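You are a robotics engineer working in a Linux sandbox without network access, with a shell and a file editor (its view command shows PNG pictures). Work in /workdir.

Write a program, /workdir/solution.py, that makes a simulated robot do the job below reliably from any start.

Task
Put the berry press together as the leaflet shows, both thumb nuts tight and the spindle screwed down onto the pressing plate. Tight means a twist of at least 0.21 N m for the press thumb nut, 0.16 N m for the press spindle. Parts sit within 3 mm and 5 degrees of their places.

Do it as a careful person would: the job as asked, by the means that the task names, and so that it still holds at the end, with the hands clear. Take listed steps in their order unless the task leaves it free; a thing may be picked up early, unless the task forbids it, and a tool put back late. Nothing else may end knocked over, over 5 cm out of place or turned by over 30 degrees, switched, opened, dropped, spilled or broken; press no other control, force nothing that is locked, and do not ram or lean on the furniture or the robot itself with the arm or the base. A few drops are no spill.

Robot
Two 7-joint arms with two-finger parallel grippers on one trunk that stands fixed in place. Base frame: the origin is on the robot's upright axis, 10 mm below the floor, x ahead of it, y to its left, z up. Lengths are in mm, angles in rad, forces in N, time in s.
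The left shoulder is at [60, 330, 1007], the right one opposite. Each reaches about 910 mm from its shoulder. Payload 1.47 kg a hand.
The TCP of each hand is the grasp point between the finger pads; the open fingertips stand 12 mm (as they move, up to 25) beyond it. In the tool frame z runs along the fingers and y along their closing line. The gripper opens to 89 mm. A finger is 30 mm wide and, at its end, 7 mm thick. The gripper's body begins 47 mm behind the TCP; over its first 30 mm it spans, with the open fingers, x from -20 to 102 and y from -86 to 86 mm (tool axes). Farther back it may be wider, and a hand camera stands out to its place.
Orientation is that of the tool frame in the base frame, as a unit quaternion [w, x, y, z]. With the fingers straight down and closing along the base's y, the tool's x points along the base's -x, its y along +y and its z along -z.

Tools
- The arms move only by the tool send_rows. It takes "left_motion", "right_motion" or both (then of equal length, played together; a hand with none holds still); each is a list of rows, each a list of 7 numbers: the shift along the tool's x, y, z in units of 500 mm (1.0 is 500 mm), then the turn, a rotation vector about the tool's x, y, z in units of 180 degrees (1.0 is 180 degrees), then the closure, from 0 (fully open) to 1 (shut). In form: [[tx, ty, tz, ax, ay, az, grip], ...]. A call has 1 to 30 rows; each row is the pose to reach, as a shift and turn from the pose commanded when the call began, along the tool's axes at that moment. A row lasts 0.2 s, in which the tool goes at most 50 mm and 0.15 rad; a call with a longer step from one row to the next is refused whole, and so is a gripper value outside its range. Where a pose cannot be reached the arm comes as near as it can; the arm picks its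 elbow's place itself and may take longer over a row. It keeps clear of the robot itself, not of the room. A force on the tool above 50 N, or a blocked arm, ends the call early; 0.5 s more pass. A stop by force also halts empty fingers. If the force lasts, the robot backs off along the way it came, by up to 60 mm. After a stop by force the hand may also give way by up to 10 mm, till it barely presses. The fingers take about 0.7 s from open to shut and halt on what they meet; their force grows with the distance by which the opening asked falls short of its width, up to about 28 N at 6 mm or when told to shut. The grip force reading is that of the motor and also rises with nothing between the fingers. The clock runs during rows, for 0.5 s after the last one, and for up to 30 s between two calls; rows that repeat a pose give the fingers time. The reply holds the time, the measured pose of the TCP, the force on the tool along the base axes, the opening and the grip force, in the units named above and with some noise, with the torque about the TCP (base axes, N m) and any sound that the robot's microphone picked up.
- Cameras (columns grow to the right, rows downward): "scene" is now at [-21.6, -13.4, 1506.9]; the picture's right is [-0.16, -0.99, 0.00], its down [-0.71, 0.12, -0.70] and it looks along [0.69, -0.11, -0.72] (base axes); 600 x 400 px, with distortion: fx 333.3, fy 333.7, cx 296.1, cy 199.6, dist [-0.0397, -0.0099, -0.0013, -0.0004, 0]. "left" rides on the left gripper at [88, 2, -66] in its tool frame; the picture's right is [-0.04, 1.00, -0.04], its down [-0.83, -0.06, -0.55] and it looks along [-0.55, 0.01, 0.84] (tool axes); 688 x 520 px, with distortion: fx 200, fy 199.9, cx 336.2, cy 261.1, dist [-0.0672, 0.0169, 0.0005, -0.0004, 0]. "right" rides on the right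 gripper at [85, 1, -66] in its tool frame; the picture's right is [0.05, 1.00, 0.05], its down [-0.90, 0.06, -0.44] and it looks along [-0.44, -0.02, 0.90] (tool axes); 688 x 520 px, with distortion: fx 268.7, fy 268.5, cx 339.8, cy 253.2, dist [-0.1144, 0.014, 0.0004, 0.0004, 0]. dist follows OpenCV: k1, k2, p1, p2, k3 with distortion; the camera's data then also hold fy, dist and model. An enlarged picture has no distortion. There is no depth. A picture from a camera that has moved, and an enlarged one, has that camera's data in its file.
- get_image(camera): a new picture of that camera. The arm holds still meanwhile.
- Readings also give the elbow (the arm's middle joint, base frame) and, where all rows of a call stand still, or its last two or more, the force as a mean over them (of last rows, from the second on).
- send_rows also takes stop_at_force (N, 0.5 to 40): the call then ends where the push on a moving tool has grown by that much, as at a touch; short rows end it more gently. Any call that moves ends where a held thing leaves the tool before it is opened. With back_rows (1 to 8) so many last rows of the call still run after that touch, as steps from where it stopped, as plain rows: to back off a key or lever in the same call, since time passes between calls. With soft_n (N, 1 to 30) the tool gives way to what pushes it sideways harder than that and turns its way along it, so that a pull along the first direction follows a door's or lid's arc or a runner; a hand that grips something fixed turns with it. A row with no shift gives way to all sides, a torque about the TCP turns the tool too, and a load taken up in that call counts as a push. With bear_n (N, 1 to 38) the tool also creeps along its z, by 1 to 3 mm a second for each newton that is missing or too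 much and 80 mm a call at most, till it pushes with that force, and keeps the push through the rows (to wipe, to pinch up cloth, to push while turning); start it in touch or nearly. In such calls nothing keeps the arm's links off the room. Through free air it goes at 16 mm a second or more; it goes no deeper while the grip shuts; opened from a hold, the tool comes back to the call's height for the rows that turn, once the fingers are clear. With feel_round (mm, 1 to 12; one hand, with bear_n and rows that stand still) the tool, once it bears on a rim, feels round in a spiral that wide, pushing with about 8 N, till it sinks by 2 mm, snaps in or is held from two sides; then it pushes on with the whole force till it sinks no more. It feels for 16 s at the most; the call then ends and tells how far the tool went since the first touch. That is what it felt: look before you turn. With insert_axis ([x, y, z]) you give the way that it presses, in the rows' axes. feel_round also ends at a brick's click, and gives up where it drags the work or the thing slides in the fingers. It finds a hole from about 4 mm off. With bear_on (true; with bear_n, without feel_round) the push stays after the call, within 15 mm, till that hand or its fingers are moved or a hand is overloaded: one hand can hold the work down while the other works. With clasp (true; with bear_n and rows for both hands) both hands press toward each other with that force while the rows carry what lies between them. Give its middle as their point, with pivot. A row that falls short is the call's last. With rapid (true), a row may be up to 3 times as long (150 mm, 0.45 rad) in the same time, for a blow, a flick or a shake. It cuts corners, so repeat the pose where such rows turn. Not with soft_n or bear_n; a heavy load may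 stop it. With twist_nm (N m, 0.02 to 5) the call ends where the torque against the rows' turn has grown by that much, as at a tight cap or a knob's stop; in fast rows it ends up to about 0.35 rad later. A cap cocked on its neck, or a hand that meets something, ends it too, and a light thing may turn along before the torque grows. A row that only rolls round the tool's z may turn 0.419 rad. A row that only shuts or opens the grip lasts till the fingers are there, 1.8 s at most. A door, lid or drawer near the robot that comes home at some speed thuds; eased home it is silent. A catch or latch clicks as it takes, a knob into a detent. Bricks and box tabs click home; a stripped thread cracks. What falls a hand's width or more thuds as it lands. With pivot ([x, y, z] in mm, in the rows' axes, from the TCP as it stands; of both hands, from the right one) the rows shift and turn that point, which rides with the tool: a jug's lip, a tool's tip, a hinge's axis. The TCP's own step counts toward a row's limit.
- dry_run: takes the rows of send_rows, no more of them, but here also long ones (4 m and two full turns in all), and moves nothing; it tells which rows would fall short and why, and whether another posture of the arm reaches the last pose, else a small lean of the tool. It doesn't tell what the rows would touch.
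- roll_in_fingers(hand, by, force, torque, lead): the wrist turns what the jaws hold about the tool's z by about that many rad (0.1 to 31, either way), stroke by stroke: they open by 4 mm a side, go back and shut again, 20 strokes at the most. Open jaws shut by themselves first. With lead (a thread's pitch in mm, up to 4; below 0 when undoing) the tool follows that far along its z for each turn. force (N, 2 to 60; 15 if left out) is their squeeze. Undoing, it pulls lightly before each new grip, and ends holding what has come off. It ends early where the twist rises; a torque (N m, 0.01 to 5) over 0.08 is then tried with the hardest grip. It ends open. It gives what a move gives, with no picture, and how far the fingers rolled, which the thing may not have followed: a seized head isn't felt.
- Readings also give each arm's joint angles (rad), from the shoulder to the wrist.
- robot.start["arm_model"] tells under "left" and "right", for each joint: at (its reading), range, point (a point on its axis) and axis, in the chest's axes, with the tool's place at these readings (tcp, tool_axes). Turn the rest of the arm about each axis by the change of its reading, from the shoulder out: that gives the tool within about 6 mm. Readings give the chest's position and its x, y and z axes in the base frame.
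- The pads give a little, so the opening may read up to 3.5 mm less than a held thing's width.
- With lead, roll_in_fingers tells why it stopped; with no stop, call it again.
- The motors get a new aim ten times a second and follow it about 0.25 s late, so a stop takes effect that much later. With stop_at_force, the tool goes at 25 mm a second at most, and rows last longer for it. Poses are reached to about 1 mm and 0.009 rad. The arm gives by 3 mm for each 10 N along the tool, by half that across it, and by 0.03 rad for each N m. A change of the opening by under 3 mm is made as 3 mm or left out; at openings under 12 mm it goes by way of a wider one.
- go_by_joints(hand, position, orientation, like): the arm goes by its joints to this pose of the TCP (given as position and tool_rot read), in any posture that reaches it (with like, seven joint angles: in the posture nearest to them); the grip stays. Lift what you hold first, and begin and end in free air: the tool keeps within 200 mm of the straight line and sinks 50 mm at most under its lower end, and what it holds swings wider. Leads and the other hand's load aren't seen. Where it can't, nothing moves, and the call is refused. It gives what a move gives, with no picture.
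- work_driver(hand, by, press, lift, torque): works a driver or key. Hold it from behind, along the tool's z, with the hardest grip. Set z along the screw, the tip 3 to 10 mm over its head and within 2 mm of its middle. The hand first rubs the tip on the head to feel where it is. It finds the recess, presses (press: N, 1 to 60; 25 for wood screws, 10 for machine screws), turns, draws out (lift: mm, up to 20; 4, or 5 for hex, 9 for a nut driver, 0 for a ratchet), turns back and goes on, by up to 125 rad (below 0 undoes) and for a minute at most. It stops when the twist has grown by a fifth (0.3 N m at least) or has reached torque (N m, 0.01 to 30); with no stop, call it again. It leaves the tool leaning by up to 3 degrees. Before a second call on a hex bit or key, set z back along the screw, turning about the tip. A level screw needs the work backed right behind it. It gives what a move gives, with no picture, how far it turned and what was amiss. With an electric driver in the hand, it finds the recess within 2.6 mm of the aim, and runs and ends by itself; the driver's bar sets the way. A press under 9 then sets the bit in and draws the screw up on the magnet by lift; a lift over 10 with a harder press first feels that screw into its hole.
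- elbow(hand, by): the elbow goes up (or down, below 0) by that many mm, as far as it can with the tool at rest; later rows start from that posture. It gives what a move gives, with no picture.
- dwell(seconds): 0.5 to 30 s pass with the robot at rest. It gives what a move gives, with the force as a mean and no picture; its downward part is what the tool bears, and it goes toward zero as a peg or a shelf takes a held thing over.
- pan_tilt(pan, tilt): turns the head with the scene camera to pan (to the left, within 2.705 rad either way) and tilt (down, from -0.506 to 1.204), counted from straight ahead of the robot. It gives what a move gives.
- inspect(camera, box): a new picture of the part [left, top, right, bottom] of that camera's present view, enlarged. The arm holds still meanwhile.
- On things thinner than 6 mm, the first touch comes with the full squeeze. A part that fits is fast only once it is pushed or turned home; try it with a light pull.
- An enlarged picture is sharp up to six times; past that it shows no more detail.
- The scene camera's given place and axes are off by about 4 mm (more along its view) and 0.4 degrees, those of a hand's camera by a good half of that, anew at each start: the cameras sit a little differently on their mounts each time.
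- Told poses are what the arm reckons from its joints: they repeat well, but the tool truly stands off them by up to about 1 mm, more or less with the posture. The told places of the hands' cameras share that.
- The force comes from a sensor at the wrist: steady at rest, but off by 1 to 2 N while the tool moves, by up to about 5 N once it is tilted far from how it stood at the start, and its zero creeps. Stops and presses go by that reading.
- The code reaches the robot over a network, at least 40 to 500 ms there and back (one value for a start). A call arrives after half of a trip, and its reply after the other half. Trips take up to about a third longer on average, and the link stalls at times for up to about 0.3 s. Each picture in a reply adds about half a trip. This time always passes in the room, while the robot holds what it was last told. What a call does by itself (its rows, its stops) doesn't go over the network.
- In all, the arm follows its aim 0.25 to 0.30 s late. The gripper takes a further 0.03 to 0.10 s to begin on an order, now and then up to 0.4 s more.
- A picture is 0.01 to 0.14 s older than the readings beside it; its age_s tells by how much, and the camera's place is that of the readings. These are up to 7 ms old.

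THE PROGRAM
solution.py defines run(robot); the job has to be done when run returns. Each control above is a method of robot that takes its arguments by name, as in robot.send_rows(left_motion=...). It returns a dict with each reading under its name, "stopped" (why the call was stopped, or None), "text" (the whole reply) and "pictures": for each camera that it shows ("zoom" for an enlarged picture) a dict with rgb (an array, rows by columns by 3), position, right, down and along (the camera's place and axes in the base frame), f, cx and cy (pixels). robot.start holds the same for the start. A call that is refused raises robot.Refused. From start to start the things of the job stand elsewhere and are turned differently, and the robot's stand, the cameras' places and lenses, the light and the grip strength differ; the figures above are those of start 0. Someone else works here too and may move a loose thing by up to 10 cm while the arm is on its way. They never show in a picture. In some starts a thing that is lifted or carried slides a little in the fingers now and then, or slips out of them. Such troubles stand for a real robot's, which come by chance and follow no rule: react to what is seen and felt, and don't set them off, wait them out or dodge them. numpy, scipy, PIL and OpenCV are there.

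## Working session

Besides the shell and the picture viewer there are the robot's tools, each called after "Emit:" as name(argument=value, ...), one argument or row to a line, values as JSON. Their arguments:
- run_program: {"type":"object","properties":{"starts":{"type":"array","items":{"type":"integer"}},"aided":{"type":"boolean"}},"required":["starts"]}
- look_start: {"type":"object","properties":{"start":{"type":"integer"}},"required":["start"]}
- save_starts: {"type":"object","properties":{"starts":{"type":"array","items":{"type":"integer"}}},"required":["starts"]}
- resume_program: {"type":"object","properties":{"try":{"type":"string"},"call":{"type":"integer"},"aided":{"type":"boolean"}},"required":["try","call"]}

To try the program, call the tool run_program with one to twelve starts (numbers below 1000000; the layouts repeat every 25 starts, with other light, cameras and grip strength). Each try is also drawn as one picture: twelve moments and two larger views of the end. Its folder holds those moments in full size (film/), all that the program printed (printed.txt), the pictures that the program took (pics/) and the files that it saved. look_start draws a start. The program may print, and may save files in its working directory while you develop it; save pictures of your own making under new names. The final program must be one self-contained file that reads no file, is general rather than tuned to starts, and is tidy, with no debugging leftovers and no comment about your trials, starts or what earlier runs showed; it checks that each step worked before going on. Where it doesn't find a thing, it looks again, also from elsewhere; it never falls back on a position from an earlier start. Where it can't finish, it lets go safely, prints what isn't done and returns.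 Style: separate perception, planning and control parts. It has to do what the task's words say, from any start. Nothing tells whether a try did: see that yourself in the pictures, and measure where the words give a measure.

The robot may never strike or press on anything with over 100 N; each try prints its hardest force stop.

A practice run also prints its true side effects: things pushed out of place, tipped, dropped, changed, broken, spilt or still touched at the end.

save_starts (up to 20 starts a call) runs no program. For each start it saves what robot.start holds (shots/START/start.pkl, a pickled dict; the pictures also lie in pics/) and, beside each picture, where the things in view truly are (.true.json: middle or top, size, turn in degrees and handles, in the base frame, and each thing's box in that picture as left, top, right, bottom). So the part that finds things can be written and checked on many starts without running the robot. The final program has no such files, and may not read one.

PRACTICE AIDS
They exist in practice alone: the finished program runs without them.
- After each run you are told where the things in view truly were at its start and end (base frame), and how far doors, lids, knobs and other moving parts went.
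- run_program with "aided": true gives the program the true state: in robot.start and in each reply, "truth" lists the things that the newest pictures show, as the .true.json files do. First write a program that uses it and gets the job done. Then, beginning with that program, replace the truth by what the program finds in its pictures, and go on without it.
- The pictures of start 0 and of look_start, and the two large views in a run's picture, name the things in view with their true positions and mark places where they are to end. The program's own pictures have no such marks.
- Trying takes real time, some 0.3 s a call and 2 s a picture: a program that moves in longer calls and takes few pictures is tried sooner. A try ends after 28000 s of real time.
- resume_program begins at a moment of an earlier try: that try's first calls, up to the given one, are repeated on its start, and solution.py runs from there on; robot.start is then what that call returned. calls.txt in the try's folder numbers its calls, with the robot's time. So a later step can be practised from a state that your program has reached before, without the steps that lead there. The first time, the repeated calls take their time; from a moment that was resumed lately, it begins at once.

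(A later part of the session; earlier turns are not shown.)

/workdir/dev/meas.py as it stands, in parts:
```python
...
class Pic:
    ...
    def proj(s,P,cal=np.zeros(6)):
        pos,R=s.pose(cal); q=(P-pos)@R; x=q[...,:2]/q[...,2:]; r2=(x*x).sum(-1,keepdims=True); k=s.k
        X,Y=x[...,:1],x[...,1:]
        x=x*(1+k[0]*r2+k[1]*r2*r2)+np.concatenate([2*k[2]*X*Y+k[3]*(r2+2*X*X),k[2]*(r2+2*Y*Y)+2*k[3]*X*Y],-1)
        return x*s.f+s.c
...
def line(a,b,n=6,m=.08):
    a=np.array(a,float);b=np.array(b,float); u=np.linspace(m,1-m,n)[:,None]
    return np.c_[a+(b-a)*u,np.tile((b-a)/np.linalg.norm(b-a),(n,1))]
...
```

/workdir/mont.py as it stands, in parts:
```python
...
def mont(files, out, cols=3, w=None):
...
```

```bash
cd /workdir/dev; cat > m2.py <<'E'
from meas import *
import sys; sys.path.insert(0,'..'); from mont import mont
P=pickle.load(open('P0.pkl','rb')); cal=np.array([P['right%d'%i] for i in range(6)])
ims=[]
for i,f in enumerate(sorted(glob.glob('../runs/012_start0/*grip*.pkl'))):
    p=Pic(f,.5); t,R=p.d['pose']['left']; k=2.5
    a,z=np.meshgrid(np.arange(-110,110,1/k),np.arange(-200,35,1/k))
    X=t+a[...,None]*R[:,0 if i==0 else 1]+z[...,None]*R[:,2]
    uv=p.proj(X,cal).astype(np.float32); im=cv2.remap(np.sqrt(p.rgb[...,::-1]*255.).astype(np.uint8),uv[...,0],uv[...,1],cv2.INTER_CUBIC)
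    for g in range(-100,101,20): cv2.line(im,(int((g+110)*k),0),(int((g+110)*k),999),(0,255,0) if g else (0,0,255),1)
    for g in range(-200,35,20): cv2.line(im,(0,int((g+200)*k)),(999,int((g+200)*k)),(0,255,0) if g else (0,0,255),1)
    ims.append(im)
mont(ims,'../v/a.png',2)
E
python3 m2.py
```

```text
(no output)
```

View /workdir/v/a.png

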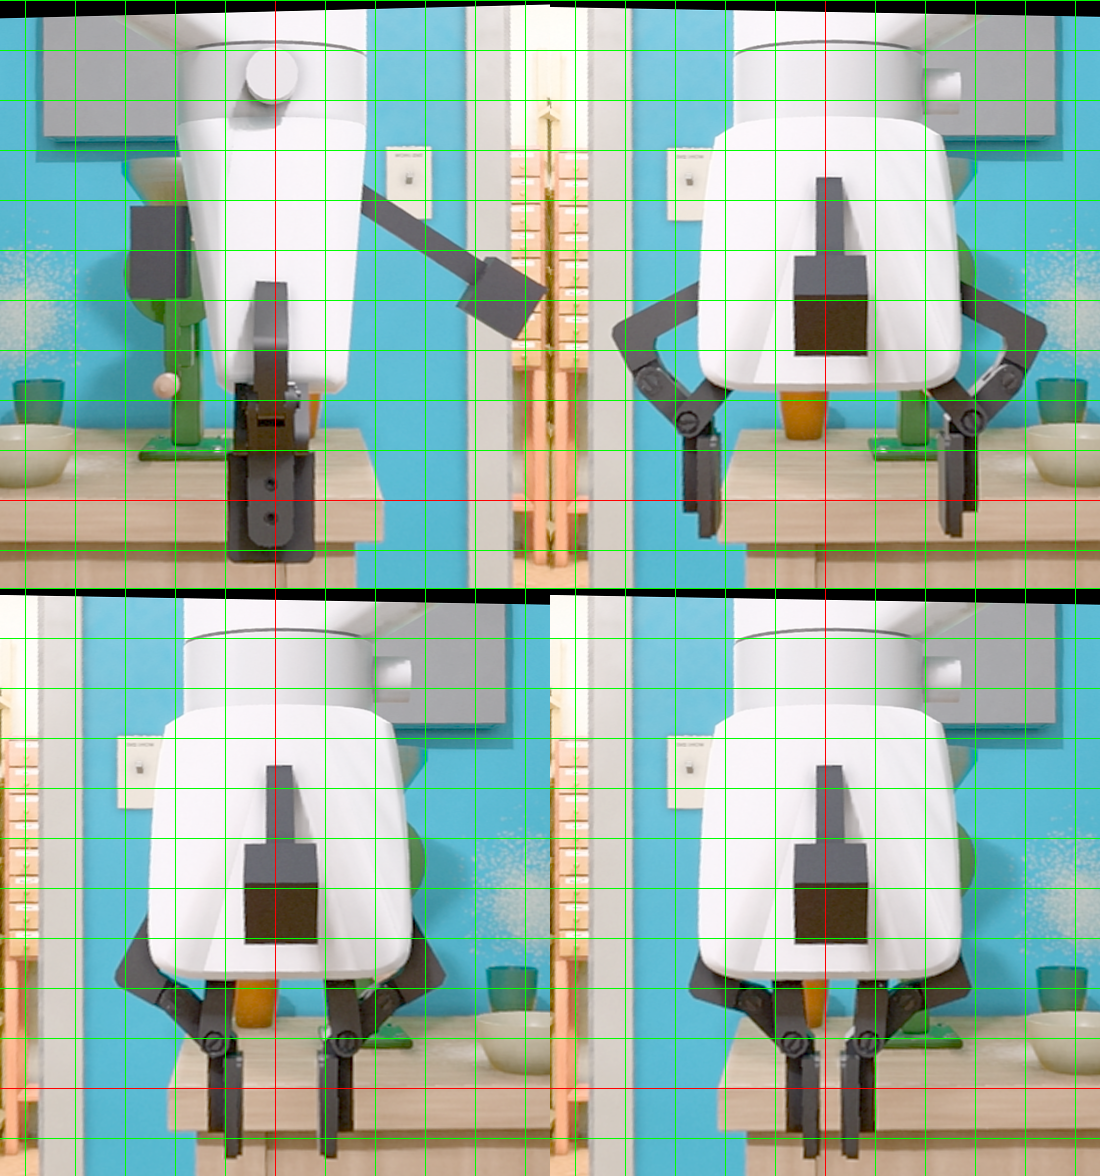

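```bash
cd /workdir
mkdir -p src; cat > src/a_geometry.py <<'E'
"""Puts the berry press together: staves, hoop, plate, beam, thumb nuts, spindle.

The file has six parts: geometry, the shapes of the things, perception, planning,
control, and the job that uses them. Lengths are in mm, angles in rad, poses are
4 x 4 matrices in the base frame.
"""
import itertools

import cv2
import numpy as np
from scipy.optimize import linear_sum_assignment
from scipy.spatial import cKDTree
from scipy.spatial.transform import Rotation

# ======================================================================================
# Geometry
# ======================================================================================

X, Y, Z = np.eye(3)
DEG = np.pi / 180
HANDS = ("left", "right")


def norm(v):
    return np.linalg.norm(v, axis=-1)


def unit(v):
    return v / np.maximum(norm(v), 1e-12)[..., None]


def dot(a, b):
    return (a * b).sum(-1)


def wrap(angle):
    return (angle + np.pi) % (2 * np.pi) - np.pi


def heading(v):
    return np.arctan2(v[..., 1], v[..., 0])


def towards(angle):
    """The level unit vector(s) with this heading."""
    return np.stack([np.cos(angle), np.sin(angle), np.zeros_like(angle, float)], -1)


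def shift(*offset):
    pose = np.eye(4)
    pose[:3, 3] = np.ravel(offset)
    return pose


def turn(rotation_vector):
    pose = np.eye(4)
    pose[:3, :3] = cv2.Rodrigues(np.asarray(rotation_vector, float))[0]
    return pose


def frame(origin, z, x):
    """The pose with this z axis and with its x axis as near to x as can be."""
    pose = shift(origin)
    z = unit(np.asarray(z, float))
    y = unit(np.cross(z, x))
    pose[:3, :3] = np.column_stack([np.cross(y, z), y, z])
    return pose


def inverse(pose):
    return np.linalg.inv(pose)


def apply(pose, points):
    return points @ pose[:3, :3].T + pose[:3, 3]


def origin(pose):
    return pose[..., :3, 3]


def axis(pose, k):
    return pose[..., :3, k]


def rotation_vector(pose):
    return Rotation.from_matrix(pose[:3, :3]).as_rotvec()


def angle_between(a, b):
    return np.arccos(np.clip(dot(unit(a), unit(b)), -1, 1))


def swing(a, b):
    """The shortest rotation vector that takes direction a to direction b."""
    return unit(np.cross(a, b)) * angle_between(a, b)


class Prism:
    """A convex solid: an anticlockwise outline in the xy plane of a pose, from low to high."""

    def __init__(self, outline, low, high, pose=np.eye(4)):
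        self.ring = np.column_stack([np.asarray(outline, float)[:, :2], np.zeros(len(outline))])
        self.low, self.high, self.pose = low, high, pose
        sides = unit(np.cross(np.roll(self.ring, -1, 0) - self.ring, Z))
        self.normals = np.vstack([sides, Z, -Z]) @ pose[:3, :3].T
        self.offsets = np.r_[dot(sides, self.ring), high, -low] + self.normals @ origin(pose)
        self.corners = apply(pose, np.vstack([self.ring + Z * low, self.ring + Z * high]))

    def skin(self, step=5.0):
        """Points all over the surface."""
        def between(a, b):
            return np.linspace(a, b, int(np.linalg.norm(b - a) / step) + 2)

        rim = np.vstack([between(a, b)[:-1] for a, b in zip(self.ring, np.roll(self.ring, -1, 0))])
        low, high = self.ring.min(0), self.ring.max(0)
        cap = np.stack(np.meshgrid(between(low[0], high[0]), between(low[1], high[1]), 0), -1).reshape(-1, 3)
        layers = [rim + Z * z for z in between(self.low, self.high)] + [cap + Z * self.low, cap + Z * self.high]
        points = apply(self.pose, np.vstack(layers))
        return points[self.distance(points) < 0.01]

    def distance(self, points):
        """About how far the points are outside; negative inside."""
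        return (points @ self.normals.T - self.offsets).max(-1)

    def hides(self, points, eye, grow):
        """Which points can't be seen from the eye, with the solid grown by so much."""
        outside = points @ self.normals.T - self.offsets - grow
        rate = (eye - points) @ self.normals.T + 1e-9
        cross = -outside / rate
        enter = np.where(rate < 0, cross, 0).max(1, initial=0)
        leave = np.where(rate > 0, cross, 1).min(1, initial=1)
        return enter < leave


def box(xs, ys, zs, pose=np.eye(4)):
    (x0, x1), (y0, y1), (z0, z1) = sorted(xs), sorted(ys), sorted(zs)
    return Prism([(x0, y0), (x1, y0), (x1, y1), (x0, y1)], z0, z1, pose)


def drum(radius, low, high, pose=np.eye(4), sides=16):
    return Prism(radius * towards(np.arange(sides) * 2 * np.pi / sides), low, high, pose)

E
cat > dev/armtest.py <<'E'
SHOULDER = {"left": np.array([60.0, 330, 1007]), "right": np.array([60.0, -330, 1007])}
UPPER_ARM, FOREARM, FOREARM_BEND, WRIST_OFFSET, HAND_LENGTH = 297.7, 351.2, 12.75 * DEG, 76.0, 247.0
def posture(hand, tools):
    x, z = axis(tools, 0), axis(tools, 2)
    flange = origin(tools) - HAND_LENGTH * z - SHOULDER[hand]
    forearm = unit(flange)
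    for _ in range(6):
        out = unit(forearm - dot(forearm, z)[..., None] * z)
        wrist = flange - WRIST_OFFSET * out
        stretch = norm(wrist)
        corner = np.arccos(np.clip((stretch**2 + FOREARM**2 - UPPER_ARM**2) / (2 * stretch * FOREARM), -1, 1))
        slope = (np.arcsin(wrist[..., 2] / stretch) - corner - FOREARM_BEND)[..., None]
        ahead = towards(heading(wrist))
        forearm = ahead * np.cos(slope) + Z * np.sin(slope)
    under = ahead * np.sin(slope) - Z * np.cos(slope)
    twist = np.arctan2(dot(z, np.cross(forearm, under)), dot(z, under))
    roll = np.arctan2(dot(x, np.cross(z, out)), dot(x, out))
    return stretch, twist, angle_between(forearm, z), roll
def hand_boxes(gap):
    g, tip = gap / 2, np.sqrt(3025-(gap/2-9)**2)-30
    side = [((-15, 15), (g, g + 7), (tip - 40, tip)), ((-9, 9), (g, g + 14), (tip - 40, tip - 8)),
            ((-14, 14), (g, g + 18), (-47, tip - 36)), ((-8, 8), (g, g + 32), (-60, tip - 46)),
            ((-8, 8), (g, 54 + 0.74 * g), (-88, tip - 59))]
    B = side + [(x, (-y[1], -y[0]), z) for x, y, z in side] + [((-23, 28), (-53, 53), (-75, -46)), ((-31, 33), (-53, 53), (-110, -75)), ((-38, 38), (-55, 55), (-185, -110)),
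        ((-48, 48), (-48, 48), (-290, -185)), ((72, 109), (-15, 15), (-98, -63)), ((30, 80), (-6, 6), (-127, -88))]
    return np.array(B, float)
def clearance(T, gap, pts):
    q = apply(inverse(T), pts); B = hand_boxes(gap)
    d = np.maximum(B[:, None, :, 0] - q, q - B[:, None, :, 1])
    return (norm(np.maximum(d, 0)) + np.minimum(d.max(-1), 0)).min()
E
cat src/a_geometry.py dev/armtest.py > /tmp/x.py; cat >> /tmp/x.py <<'E'
def tool(p,yaw,tilt): return shift(p)@turn(Z*yaw*DEG)@turn(-Y*tilt*DEG)@turn(X*np.pi)
print(posture('right',tool([358.3,-156.9,1120.7],180,0)),[-0.176, 1.576, -2.429])
print(posture('left',tool([454.3, 663.6, 1079.5],180,0)),[0.031, 1.447, 2.414])
print(posture('right',tool([420,-200,1040],90,80)),[1.175, 1.6, -2.309])
print(posture('right',tool([420,-330,1080],0,0)),[0,1.429, 0.0])
print(posture('right',tool([465,-64,806],-10,25)),1.119)
print(posture('right',tool([420,-200,900],30,68)),1.669)
E
python3 /tmp/x.py | sed 's/np.float64//g'
```

```text
((449.8936381032921), (1.0593364343367308e-16), (1.5562992963457478), (-2.615793157931159)) [-0.176, 1.576, -2.429]
((544.1610875226903), (1.0115341683827484e-16), (1.4512316519767436), (-2.4393925693321603)) [0.031, 1.447, 2.414]
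((347.49209387500156), (1.2208635211169256), (1.6934756917194036), (-2.346384279256383)) [1.175, 1.6, -2.309]
((427.85044115905737), (-1.2363796811574915e-16), (1.432921346638766), (1.7147147117838022e-16)) [0, 1.429, 0.0]
((361.3341577980785), (-0.9252284471260939), (0.38599752052620095), (1.6433653057211348)) 1.119
((189.25448409579252), (2.696476539595033), (0.5976671077847775), (-2.875564134216194)) 1.669
```

```bash
cd /workdir && ls && ls dev src runs shots
```

```text
dev
mont.py
pics
runs
shots
solution.py
src
start0
v
dev:
P0.pkl
armtest.py
base0.py
m1.py
m2.py
meas.py
t1.py
t2.py
t3.py
t4.py
t5.py

runs:
002_start0
003_start0
004_start0
005_start0
006_start0
007_start0
008_start0
009_start0
010_start0
011_start0
012_start0

shots:
0
1
10
11
2
3
4
5
6
7
8
9

src:
a_geometry.py
```

```bash
cd /workdir && cat dev/base0.py && cat src/a_geometry.py
```

```text
import numpy as np, cv2, time, pickle
from scipy.spatial.transform import Rotation as Rot

def quat_to_R(q): return Rot.from_quat([q[1],q[2],q[3],q[0]]).as_matrix()
def Rz(a): return Rot.from_rotvec([0,0,a]).as_matrix()
def Ry(a): return Rot.from_rotvec([0,a,0]).as_matrix()
def Rx(a): return Rot.from_rotvec([a,0,0]).as_matrix()
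DOWN=np.diag([1.,-1,-1])
def tool(yaw=0,tilt=0): return Rz(yaw)@Ry(-tilt)@DOWN
D=np.radians
SH={'left':np.array([60,330,1007.]),'right':np.array([60,-330,1007.])}
def wrap(a): return (a+np.pi)%(2*np.pi)-np.pi
def hv(a): return np.array([np.cos(a),np.sin(a),0.])
UP=np.array([0,0,1.])
def split(h,p,R):
    z=R[:,2]; ax=np.cross(-UP,z); s=np.linalg.norm(ax)
    sw=ax/s*np.arctan2(s,-z[2]) if s>1e-9 else np.zeros(3)
    x=Rot.from_rotvec(-sw).apply(R[:,0])
    hd=np.arctan2(*(p-SH[h])[1::-1])
    return sw,hd+wrap(np.arctan2(x[1],x[0])-hd)
def stretch(h,p,R):
    d=p-247*R[:,2]-SH[h]; a=d@R[:,2]
    return np.hypot(a,np.sqrt(d@d-a*a)-76)
class Bot:
    def __init__(s,robot):
        s.r=robot; s.st=dict(robot.start); s.n=0; s.truth=robot.start.get('truth')
        if 'left_position' not in s.st: s.upd(robot.dwell(seconds=0.5))
        s.grip={h:float(np.clip(1-s.st[h+'_finger_gap']/89,0,1)) if s.st[h+'_gripper_force']<5 else 1.0 for h in('left','right')}
        s.lens={}; s.cmd={h:s.pose(h) for h in SH}
        for c,p in robot.start['pictures'].items():
            if c!='zoom': s.setlens(c,p)
    def setlens(s,c,p):
        Rc=np.array([p['right'],p['down'],p['along']]).T; pc=p['position']
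        if c!='scene':
            t,R=s.pose(c); Rc=R.T@Rc; pc=R.T@(pc-t)
        s.lens[c]=(pc,Rc,p)
    def upd(s,r):
        s.st.update(r)
        if r.get('truth'): s.truth=r['truth']
        for c,p in r['pictures'].items():
            s.n+=1
        return r
    def pose(s,h): return np.array(s.st[h+'_position'],float),quat_to_R(s.st[h+'_tool_rot'])
    def show(s,h,tag=''):
        st=s.st
        print(tag,'t',st['time'],'p',st[h+'_position'],'e',np.round(s.pose(h)[0]-s.cmd[h][0],1),np.round(np.degrees(Rot.from_matrix(s.pose(h)[1]@s.cmd[h][1].T).as_rotvec()),1),'F',st[h+'_wrist_force'],'T',st[h+'_torque'],'gap',st[h+'_finger_gap'],'gf',st[h+'_gripper_force'],'j7',st[h+'_joint angles'][6],'stop',st['stopped'] and st['stopped'][30:70])
    def move(s,h,p=None,R=None,gap=None,step=40,astep=0.13,hold=0,**kw):
        if gap is not None: s.grip[h]=float(np.clip(1-gap/89,0,1))
        p0,R0=s.cmd[h]
        p=p0 if p is None else np.array(p,float); R=R0 if R is None else R
        while True:
            p0,R0=s.cmd[h]
            s0,y0=split(h,p0,R0); s1,y1=split(h,p,R)
            d=R0.T@(p-p0)
            n=max(1,int(np.ceil(max(np.linalg.norm(d)/step,(np.linalg.norm(s1-s0)+abs(y1-y0))/astep))))
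            rows=[]
            for k in range(1,min(n,22)+1):
                u=k/n; Rk=Rot.from_rotvec(s0+(s1-s0)*u).as_matrix()@tool(y0+(y1-y0)*u)
                rows.append([*(d*u/500),*(Rot.from_matrix(R0.T@Rk).as_rotvec()/np.pi),s.grip[h]])
            rows=(rows+[rows[-1]]*hold)[:30]
            r=s.upd(s.r.send_rows(**{h+'_motion':[[float(x) for x in q] for q in rows]},**kw))
            s.cmd[h]=s.pose(h) if r['stopped'] or 'bear_n' in kw or 'soft_n' in kw else (p0+(p-p0)*u,Rk)
            if np.linalg.norm(s.cmd[h][0]-s.pose(h)[0])>3 and np.linalg.norm(s.st[h+'_wrist_force'])<4: print('resync'); s.cmd[h]=s.pose(h)
            if n<=22 or r['stopped']: return r
    def rel(s,h,d,**kw): return s.move(h,s.cmd[h][0]+np.array(d,float),**kw)
    def jaws(s,h,gap,n=1,**kw):
        s.grip[h]=float(np.clip(1-gap/89,0,1))
        return s.upd(s.r.send_rows(**{h+'_motion':[[0,0,0,0,0,0,s.grip[h]]]*n},**kw))
    def things(s,name):
        t=s.truth['things'] if isinstance(s.truth,dict) else s.truth
        return [x for x in t if x['name']==name]
    def save(s,tag,c,p):
        pickle.dump(dict(cam=c,pic=p,truth=s.truth,pose={h:s.pose(h) for h in SH}),open(f'{s.n:03d}_{tag}_{c}.pkl','wb'))
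        cv2.imwrite(f'{s.n:03d}_{tag}_{c}.jpg',p['rgb'][...,::-1])
    def pic(s,c,tag='v'):
        p=s.upd(s.r.get_image(camera=c))['pictures'][c]; s.setlens(c,p); s.save(tag,c,p); return p
    def zoom(s,c,P,rad,tag='z'):
        if c not in s.lens: s.pic(c)
        pc,Rc,p=s.lens[c]
        if c!='scene':
            t,R=s.pose(c); Rc=R@Rc; pc=t+R@pc
        q=Rc.T@(np.array(P,float)-pc); x=q[:2]/q[2]; r2=x@x; k=p.get('dist',np.zeros(5))
        u,v=x*(1+k[0]*r2+k[1]*r2*r2)*p['f']+[p['cx'],p['cy']]
        H,W=p['rgb'].shape[:2]; hh=min(H/2,max(H/12,rad*p['f']/q[2])); hw=hh*W/H
        u=np.clip(u,hw,W-hw); v=np.clip(v,hh,H-hh)
        z=s.upd(s.r.inspect(camera=c,box=[int(u-hw),int(v-hh),int(u+hw),int(v+hh)]))['pictures']['zoom']; s.save(tag,c,z); return z
    def view(s,h,P,yaw,tilt,dist):
        if h not in s.lens: s.pic(h)
        pc,Rc,_=s.lens[h]; R=tool(yaw,tilt)
        d=np.array([-np.sin(D(15)),0,np.cos(D(15))])
        p=np.array(P,float)-R@(pc+d*dist)
        if stretch(h,p,R)>640: print('far',stretch(h,p,R))
        s.move(h,p,R)
def tipz(gap): return np.sqrt(3025-(gap/2-9)**2)-30
def lean(R,heading,a): return Rot.from_rotvec(-a*hv(heading+np.pi/2)).as_matrix()@R
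def pan_truth(b):
    pan=b.things('press pan')[0]; s=pan['size'][0]/234
    fw=D(pan['yaw']+90); c=np.array(pan['centre'])+hv(fw)*13.5*s; c[2]=pan['foot_top_z'][0]
    return c,fw,s

def tr(b,name):
    return ' | '.join(f"{t['centre']} yaw {t['yaw']} tilt {t['tilt']} z {t['foot_top_z']}" for t in b.things(name))
"""Puts the berry press together: staves, hoop, plate, beam, thumb nuts, spindle.

The file has six parts: geometry, the shapes of the things, perception, planning,
control, and the job that uses them. Lengths are in mm, angles in rad, poses are
4 x 4 matrices in the base frame.
"""
import itertools

import cv2
import numpy as np
from scipy.optimize import linear_sum_assignment
from scipy.spatial import cKDTree
from scipy.spatial.transform import Rotation

# ======================================================================================
# Geometry
# ======================================================================================

X, Y, Z = np.eye(3)
DEG = np.pi / 180
HANDS = ("left", "right")


def norm(v):
    return np.linalg.norm(v, axis=-1)


def unit(v):
    return v / np.maximum(norm(v), 1e-12)[..., None]


def dot(a, b):
    return (a * b).sum(-1)


def wrap(angle):
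    return (angle + np.pi) % (2 * np.pi) - np.pi


def heading(v):
    return np.arctan2(v[..., 1], v[..., 0])


def towards(angle):
    """The level unit vector(s) with this heading."""
    return np.stack([np.cos(angle), np.sin(angle), np.zeros_like(angle, float)], -1)


def shift(*offset):
    pose = np.eye(4)
    pose[:3, 3] = np.ravel(offset)
    return pose


def turn(rotation_vector):
    pose = np.eye(4)
    pose[:3, :3] = cv2.Rodrigues(np.asarray(rotation_vector, float))[0]
    return pose


def frame(origin, z, x):
    """The pose with this z axis and with its x axis as near to x as can be."""
    pose = shift(origin)
    z = unit(np.asarray(z, float))
    y = unit(np.cross(z, x))
    pose[:3, :3] = np.column_stack([np.cross(y, z), y, z])
    return pose


def inverse(pose):
    return np.linalg.inv(pose)


def apply(pose, points):
    return points @ pose[:3, :3].T + pose[:3, 3]


def origin(pose):
    return pose[..., :3, 3]


def axis(pose, k):
    return pose[..., :3, k]


def rotation_vector(pose):
    return Rotation.from_matrix(pose[:3, :3]).as_rotvec()


def angle_between(a, b):
    return np.arccos(np.clip(dot(unit(a), unit(b)), -1, 1))


def swing(a, b):
    """The shortest rotation vector that takes direction a to direction b."""
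    return unit(np.cross(a, b)) * angle_between(a, b)


class Prism:
    """A convex solid: an anticlockwise outline in the xy plane of a pose, from low to high."""

    def __init__(self, outline, low, high, pose=np.eye(4)):
        self.ring = np.column_stack([np.asarray(outline, float)[:, :2], np.zeros(len(outline))])
        self.low, self.high, self.pose = low, high, pose
        sides = unit(np.cross(np.roll(self.ring, -1, 0) - self.ring, Z))
        self.normals = np.vstack([sides, Z, -Z]) @ pose[:3, :3].T
        self.offsets = np.r_[dot(sides, self.ring), high, -low] + self.normals @ origin(pose)
        self.corners = apply(pose, np.vstack([self.ring + Z * low, self.ring + Z * high]))

    def skin(self, step=5.0):
        """Points all over the surface."""
        def between(a, b):
            return np.linspace(a, b, int(np.linalg.norm(b - a) / step) + 2)

        rim = np.vstack([between(a, b)[:-1] for a, b in zip(self.ring, np.roll(self.ring, -1, 0))])
        low, high = self.ring.min(0), self.ring.max(0)
        cap = np.stack(np.meshgrid(between(low[0], high[0]), between(low[1], high[1]), 0), -1).reshape(-1, 3)
        layers = [rim + Z * z for z in between(self.low, self.high)] + [cap + Z * self.low, cap + Z * self.high]
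        points = apply(self.pose, np.vstack(layers))
        return points[self.distance(points) < 0.01]

    def distance(self, points):
        """About how far the points are outside; negative inside."""
        return (points @ self.normals.T - self.offsets).max(-1)

    def hides(self, points, eye, grow):
        """Which points can't be seen from the eye, with the solid grown by so much."""
        outside = points @ self.normals.T - self.offsets - grow
        rate = (eye - points) @ self.normals.T + 1e-9
        cross = -outside / rate
        enter = np.where(rate < 0, cross, 0).max(1, initial=0)
        leave = np.where(rate > 0, cross, 1).min(1, initial=1)
        return enter < leave


def box(xs, ys, zs, pose=np.eye(4)):
    (x0, x1), (y0, y1), (z0, z1) = sorted(xs), sorted(ys), sorted(zs)
    return Prism([(x0, y0), (x1, y0), (x1, y1), (x0, y1)], z0, z1, pose)


def drum(radius, low, high, pose=np.eye(4), sides=16):
    return Prism(radius * towards(np.arange(sides) * 2 * np.pi / sides), low, high, pose)
```

```bash
cd /workdir && cat dev/t2.py dev/t4.py dev/armtest.py
```

```text
def run(robot):
    t0=time.time()
    b=Bot(robot); h='right'
    c,fw,s=pan_truth(b)
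    b.rel(h,UP*7,hold=2); b.show(h)
    p0=b.cmd[h][0]; rear=p0+hv(fw)*185; p1=np.array([460,-62,p0[2]])
    for k in range(1,141):
        p=p0+(p1-p0)*k/140; e=(rear-p)/np.linalg.norm(rear-p); rear=p+e*185; fw=np.arctan2(e[1],e[0])
        if k%20==0:
            b.move(h,p,tool(fw,D(25)),step=2.5); b.show(h)
    b.pic(h,'drag')
    b.rel(h,hv(fw)*2-UP*6);b.show(h); b.jaws(h,50); b.rel(h,-b.cmd[h][1][:,2]*60); b.rel(h,UP*170,gap=89)
    b.pic(h); c,fw,s=pan_truth(b); print(c,np.degrees(fw))
    P=c+UP*65
    for yaw,tilt,dist in [(100,-5,320),(0,15,290),(0,50,300),(0,-10,290),(-80,-10,320)]:
        b.view('right',P,D(yaw),D(tilt),dist); b.zoom('right',P,130,'pan')
    b.move('right',[400,-200,1000],tool(D(20),D(50)))
    b.move('right',[420,-200,900],tool(D(30),D(68))); b.show('right'); b.zoom('right',c+UP*100,130,'side')
    b.zoom('right',c+UP*180-hv(fw+np.pi/2)*104,30,'post')
    b.move('right',[400,-520,1050],tool(0,0))
    b.pic('scene'); b.zoom('scene',c+UP*90,140,'pan')
    for yaw,tilt,dist in [(-40,15,300),(-130,0,280),(50,0,280),(-40,45,300)]:
        b.view('left',P,D(yaw),D(tilt),dist); b.zoom('left',P,130,'pan')
    b.pic('left','full')
    b.move('left',[500,200,1000],tool(0,0)); b.show('left')
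    print(time.time()-t0)
from scipy.optimize import linear_sum_assignment
def run(robot):
    b=Bot(robot)
    c=np.array([594.3,-87.6,748.4]); fw=D(-10.25)
    st=[np.array([x,y,861.]) for x,y in [(590,188),(588,104),(634,187),(632,103),(679,186),(677,102),(724,185),(722,101)]]
    yaws={22.5:-67.5,67.5:-22.5,112.5:-157.5,157.5:-112.5,-157.5:112.5,-112.5:157.5,-67.5:22.5,-22.5:67.5}
    def pose(top,yaw,tilt):
        R=tool(yaw,tilt); return top-UP*12-R[:,2]*12,R
    C=np.full((8,8),1e4); O={}
    for i,(a,y) in enumerate(yaws.items()):
        top=c+hv(fw+D(a))*59.2+UP*(51+99)
        for j,p in enumerate(st):
            for h in SH:
                if abs(wrap(fw+D(y)-np.arctan2(*(top-SH[h])[1::-1])))>D(150): continue
                for py in ([89,-91] if p[1]>150 else [89]):
                    for t in range(-25,26,5):
                        m=max(stretch(h,*pose(top+UP*25,fw+D(y),D(t))),stretch(h,*pose(p+UP*45,D(py),D(t))))
                        cost=abs(t)+max(0,m-615)**2/10
                        if m<638 and cost<C[i,j]: C[i,j]=cost;O[i,j]=(h,a,y,py,t,top,p,m)
    for i,j in sorted(zip(*linear_sum_assignment(C)),key=lambda ij:(O[ij][0]=='left',ij[1])):
        h,a,y,py,t,top,p,m=O[i,j]; print(h,a,py,t,p,round(m))
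        o='left' if h=='right' else 'right'
        park=np.array([400,520 if o=='left' else -520,1050.])
        if np.linalg.norm(b.cmd[o][0]-park)>30: b.move(o,park,tool(0,0))
        def high(p,R):
            p=p.copy(); p[2]=1080
            while stretch(h,p,R)>630: p-=hv(np.arctan2(*(p-SH[h])[1::-1]))*5
            return p,R
        g=pose(p,D(py),D(t))
        b.move(h,*high(*g),gap=26); b.move(h,g[0]+UP*45,g[1]); b.pic(h,'pre')
        b.move(h,*g,stop_at_force=6); b.jaws(h,0); b.show(h,'grip')
        b.rel(h,UP*45,step=15); b.move(h,*high(*g))
        q=pose(top,fw+D(y),D(t))
        b.move(h,*high(*q)); b.move(h,q[0]+UP*22,q[1],hold=1); b.show(h,'hover')
        b.pic(h,'hover'); b.zoom('scene',top-UP*30,80,'hover')
        b.move(h,q[0]-UP*4,q[1],stop_at_force=7); b.show(h,'in'); print('  dz',b.pose(h)[0][2]-q[0][2])
        b.jaws(h,22); b.rel(h,UP*35,step=15); b.pic(h,'after')
        for s in b.things('basket stave'):
            e=Rz(fw+D(a)).T@(np.array(s['centre'])-c)
            if np.linalg.norm(e[:2]-[59,0])<20: print('  res',e.round(1),s['yaw']-np.degrees(fw)-a,s['tilt'],s['foot_top_z'])
        b.move(h,*high(*q))
    print(tr(b,'basket stave'))
SHOULDER = {"left": np.array([60.0, 330, 1007]), "right": np.array([60.0, -330, 1007])}
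UPPER_ARM, FOREARM, FOREARM_BEND, WRIST_OFFSET, HAND_LENGTH = 297.7, 351.2, 12.75 * DEG, 76.0, 247.0
def posture(hand, tools):
    x, z = axis(tools, 0), axis(tools, 2)
    flange = origin(tools) - HAND_LENGTH * z - SHOULDER[hand]
    forearm = unit(flange)
    for _ in range(6):
        out = unit(forearm - dot(forearm, z)[..., None] * z)
        wrist = flange - WRIST_OFFSET * out
        stretch = norm(wrist)
        corner = np.arccos(np.clip((stretch**2 + FOREARM**2 - UPPER_ARM**2) / (2 * stretch * FOREARM), -1, 1))
        slope = (np.arcsin(wrist[..., 2] / stretch) - corner - FOREARM_BEND)[..., None]
        ahead = towards(heading(wrist))
        forearm = ahead * np.cos(slope) + Z * np.sin(slope)
    under = ahead * np.sin(slope) - Z * np.cos(slope)
    twist = np.arctan2(dot(z, np.cross(forearm, under)), dot(z, under))
    roll = np.arctan2(dot(x, np.cross(z, out)), dot(x, out))
    return stretch, twist, angle_between(forearm, z), roll
def hand_boxes(gap):
    g, tip = gap / 2, np.sqrt(3025-(gap/2-9)**2)-30
    side = [((-15, 15), (g, g + 7), (tip - 40, tip)), ((-9, 9), (g, g + 14), (tip - 40, tip - 8)),
            ((-14, 14), (g, g + 18), (-47, tip - 36)), ((-8, 8), (g, g + 32), (-60, tip - 46)),
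            ((-8, 8), (g, 54 + 0.74 * g), (-88, tip - 59))]
    B = side + [(x, (-y[1], -y[0]), z) for x, y, z in side] + [((-23, 28), (-53, 53), (-75, -46)), ((-31, 33), (-53, 53), (-110, -75)), ((-38, 38), (-55, 55), (-185, -110)),
        ((-48, 48), (-48, 48), (-290, -185)), ((72, 109), (-15, 15), (-98, -63)), ((30, 80), (-6, 6), (-127, -88))]
    return np.array(B, float)
def clearance(T, gap, pts):
    q = apply(inverse(T), pts); B = hand_boxes(gap)
    d = np.maximum(B[:, None, :, 0] - q, q - B[:, None, :, 1])
    return (norm(np.maximum(d, 0)) + np.minimum(d.max(-1), 0)).min()
```

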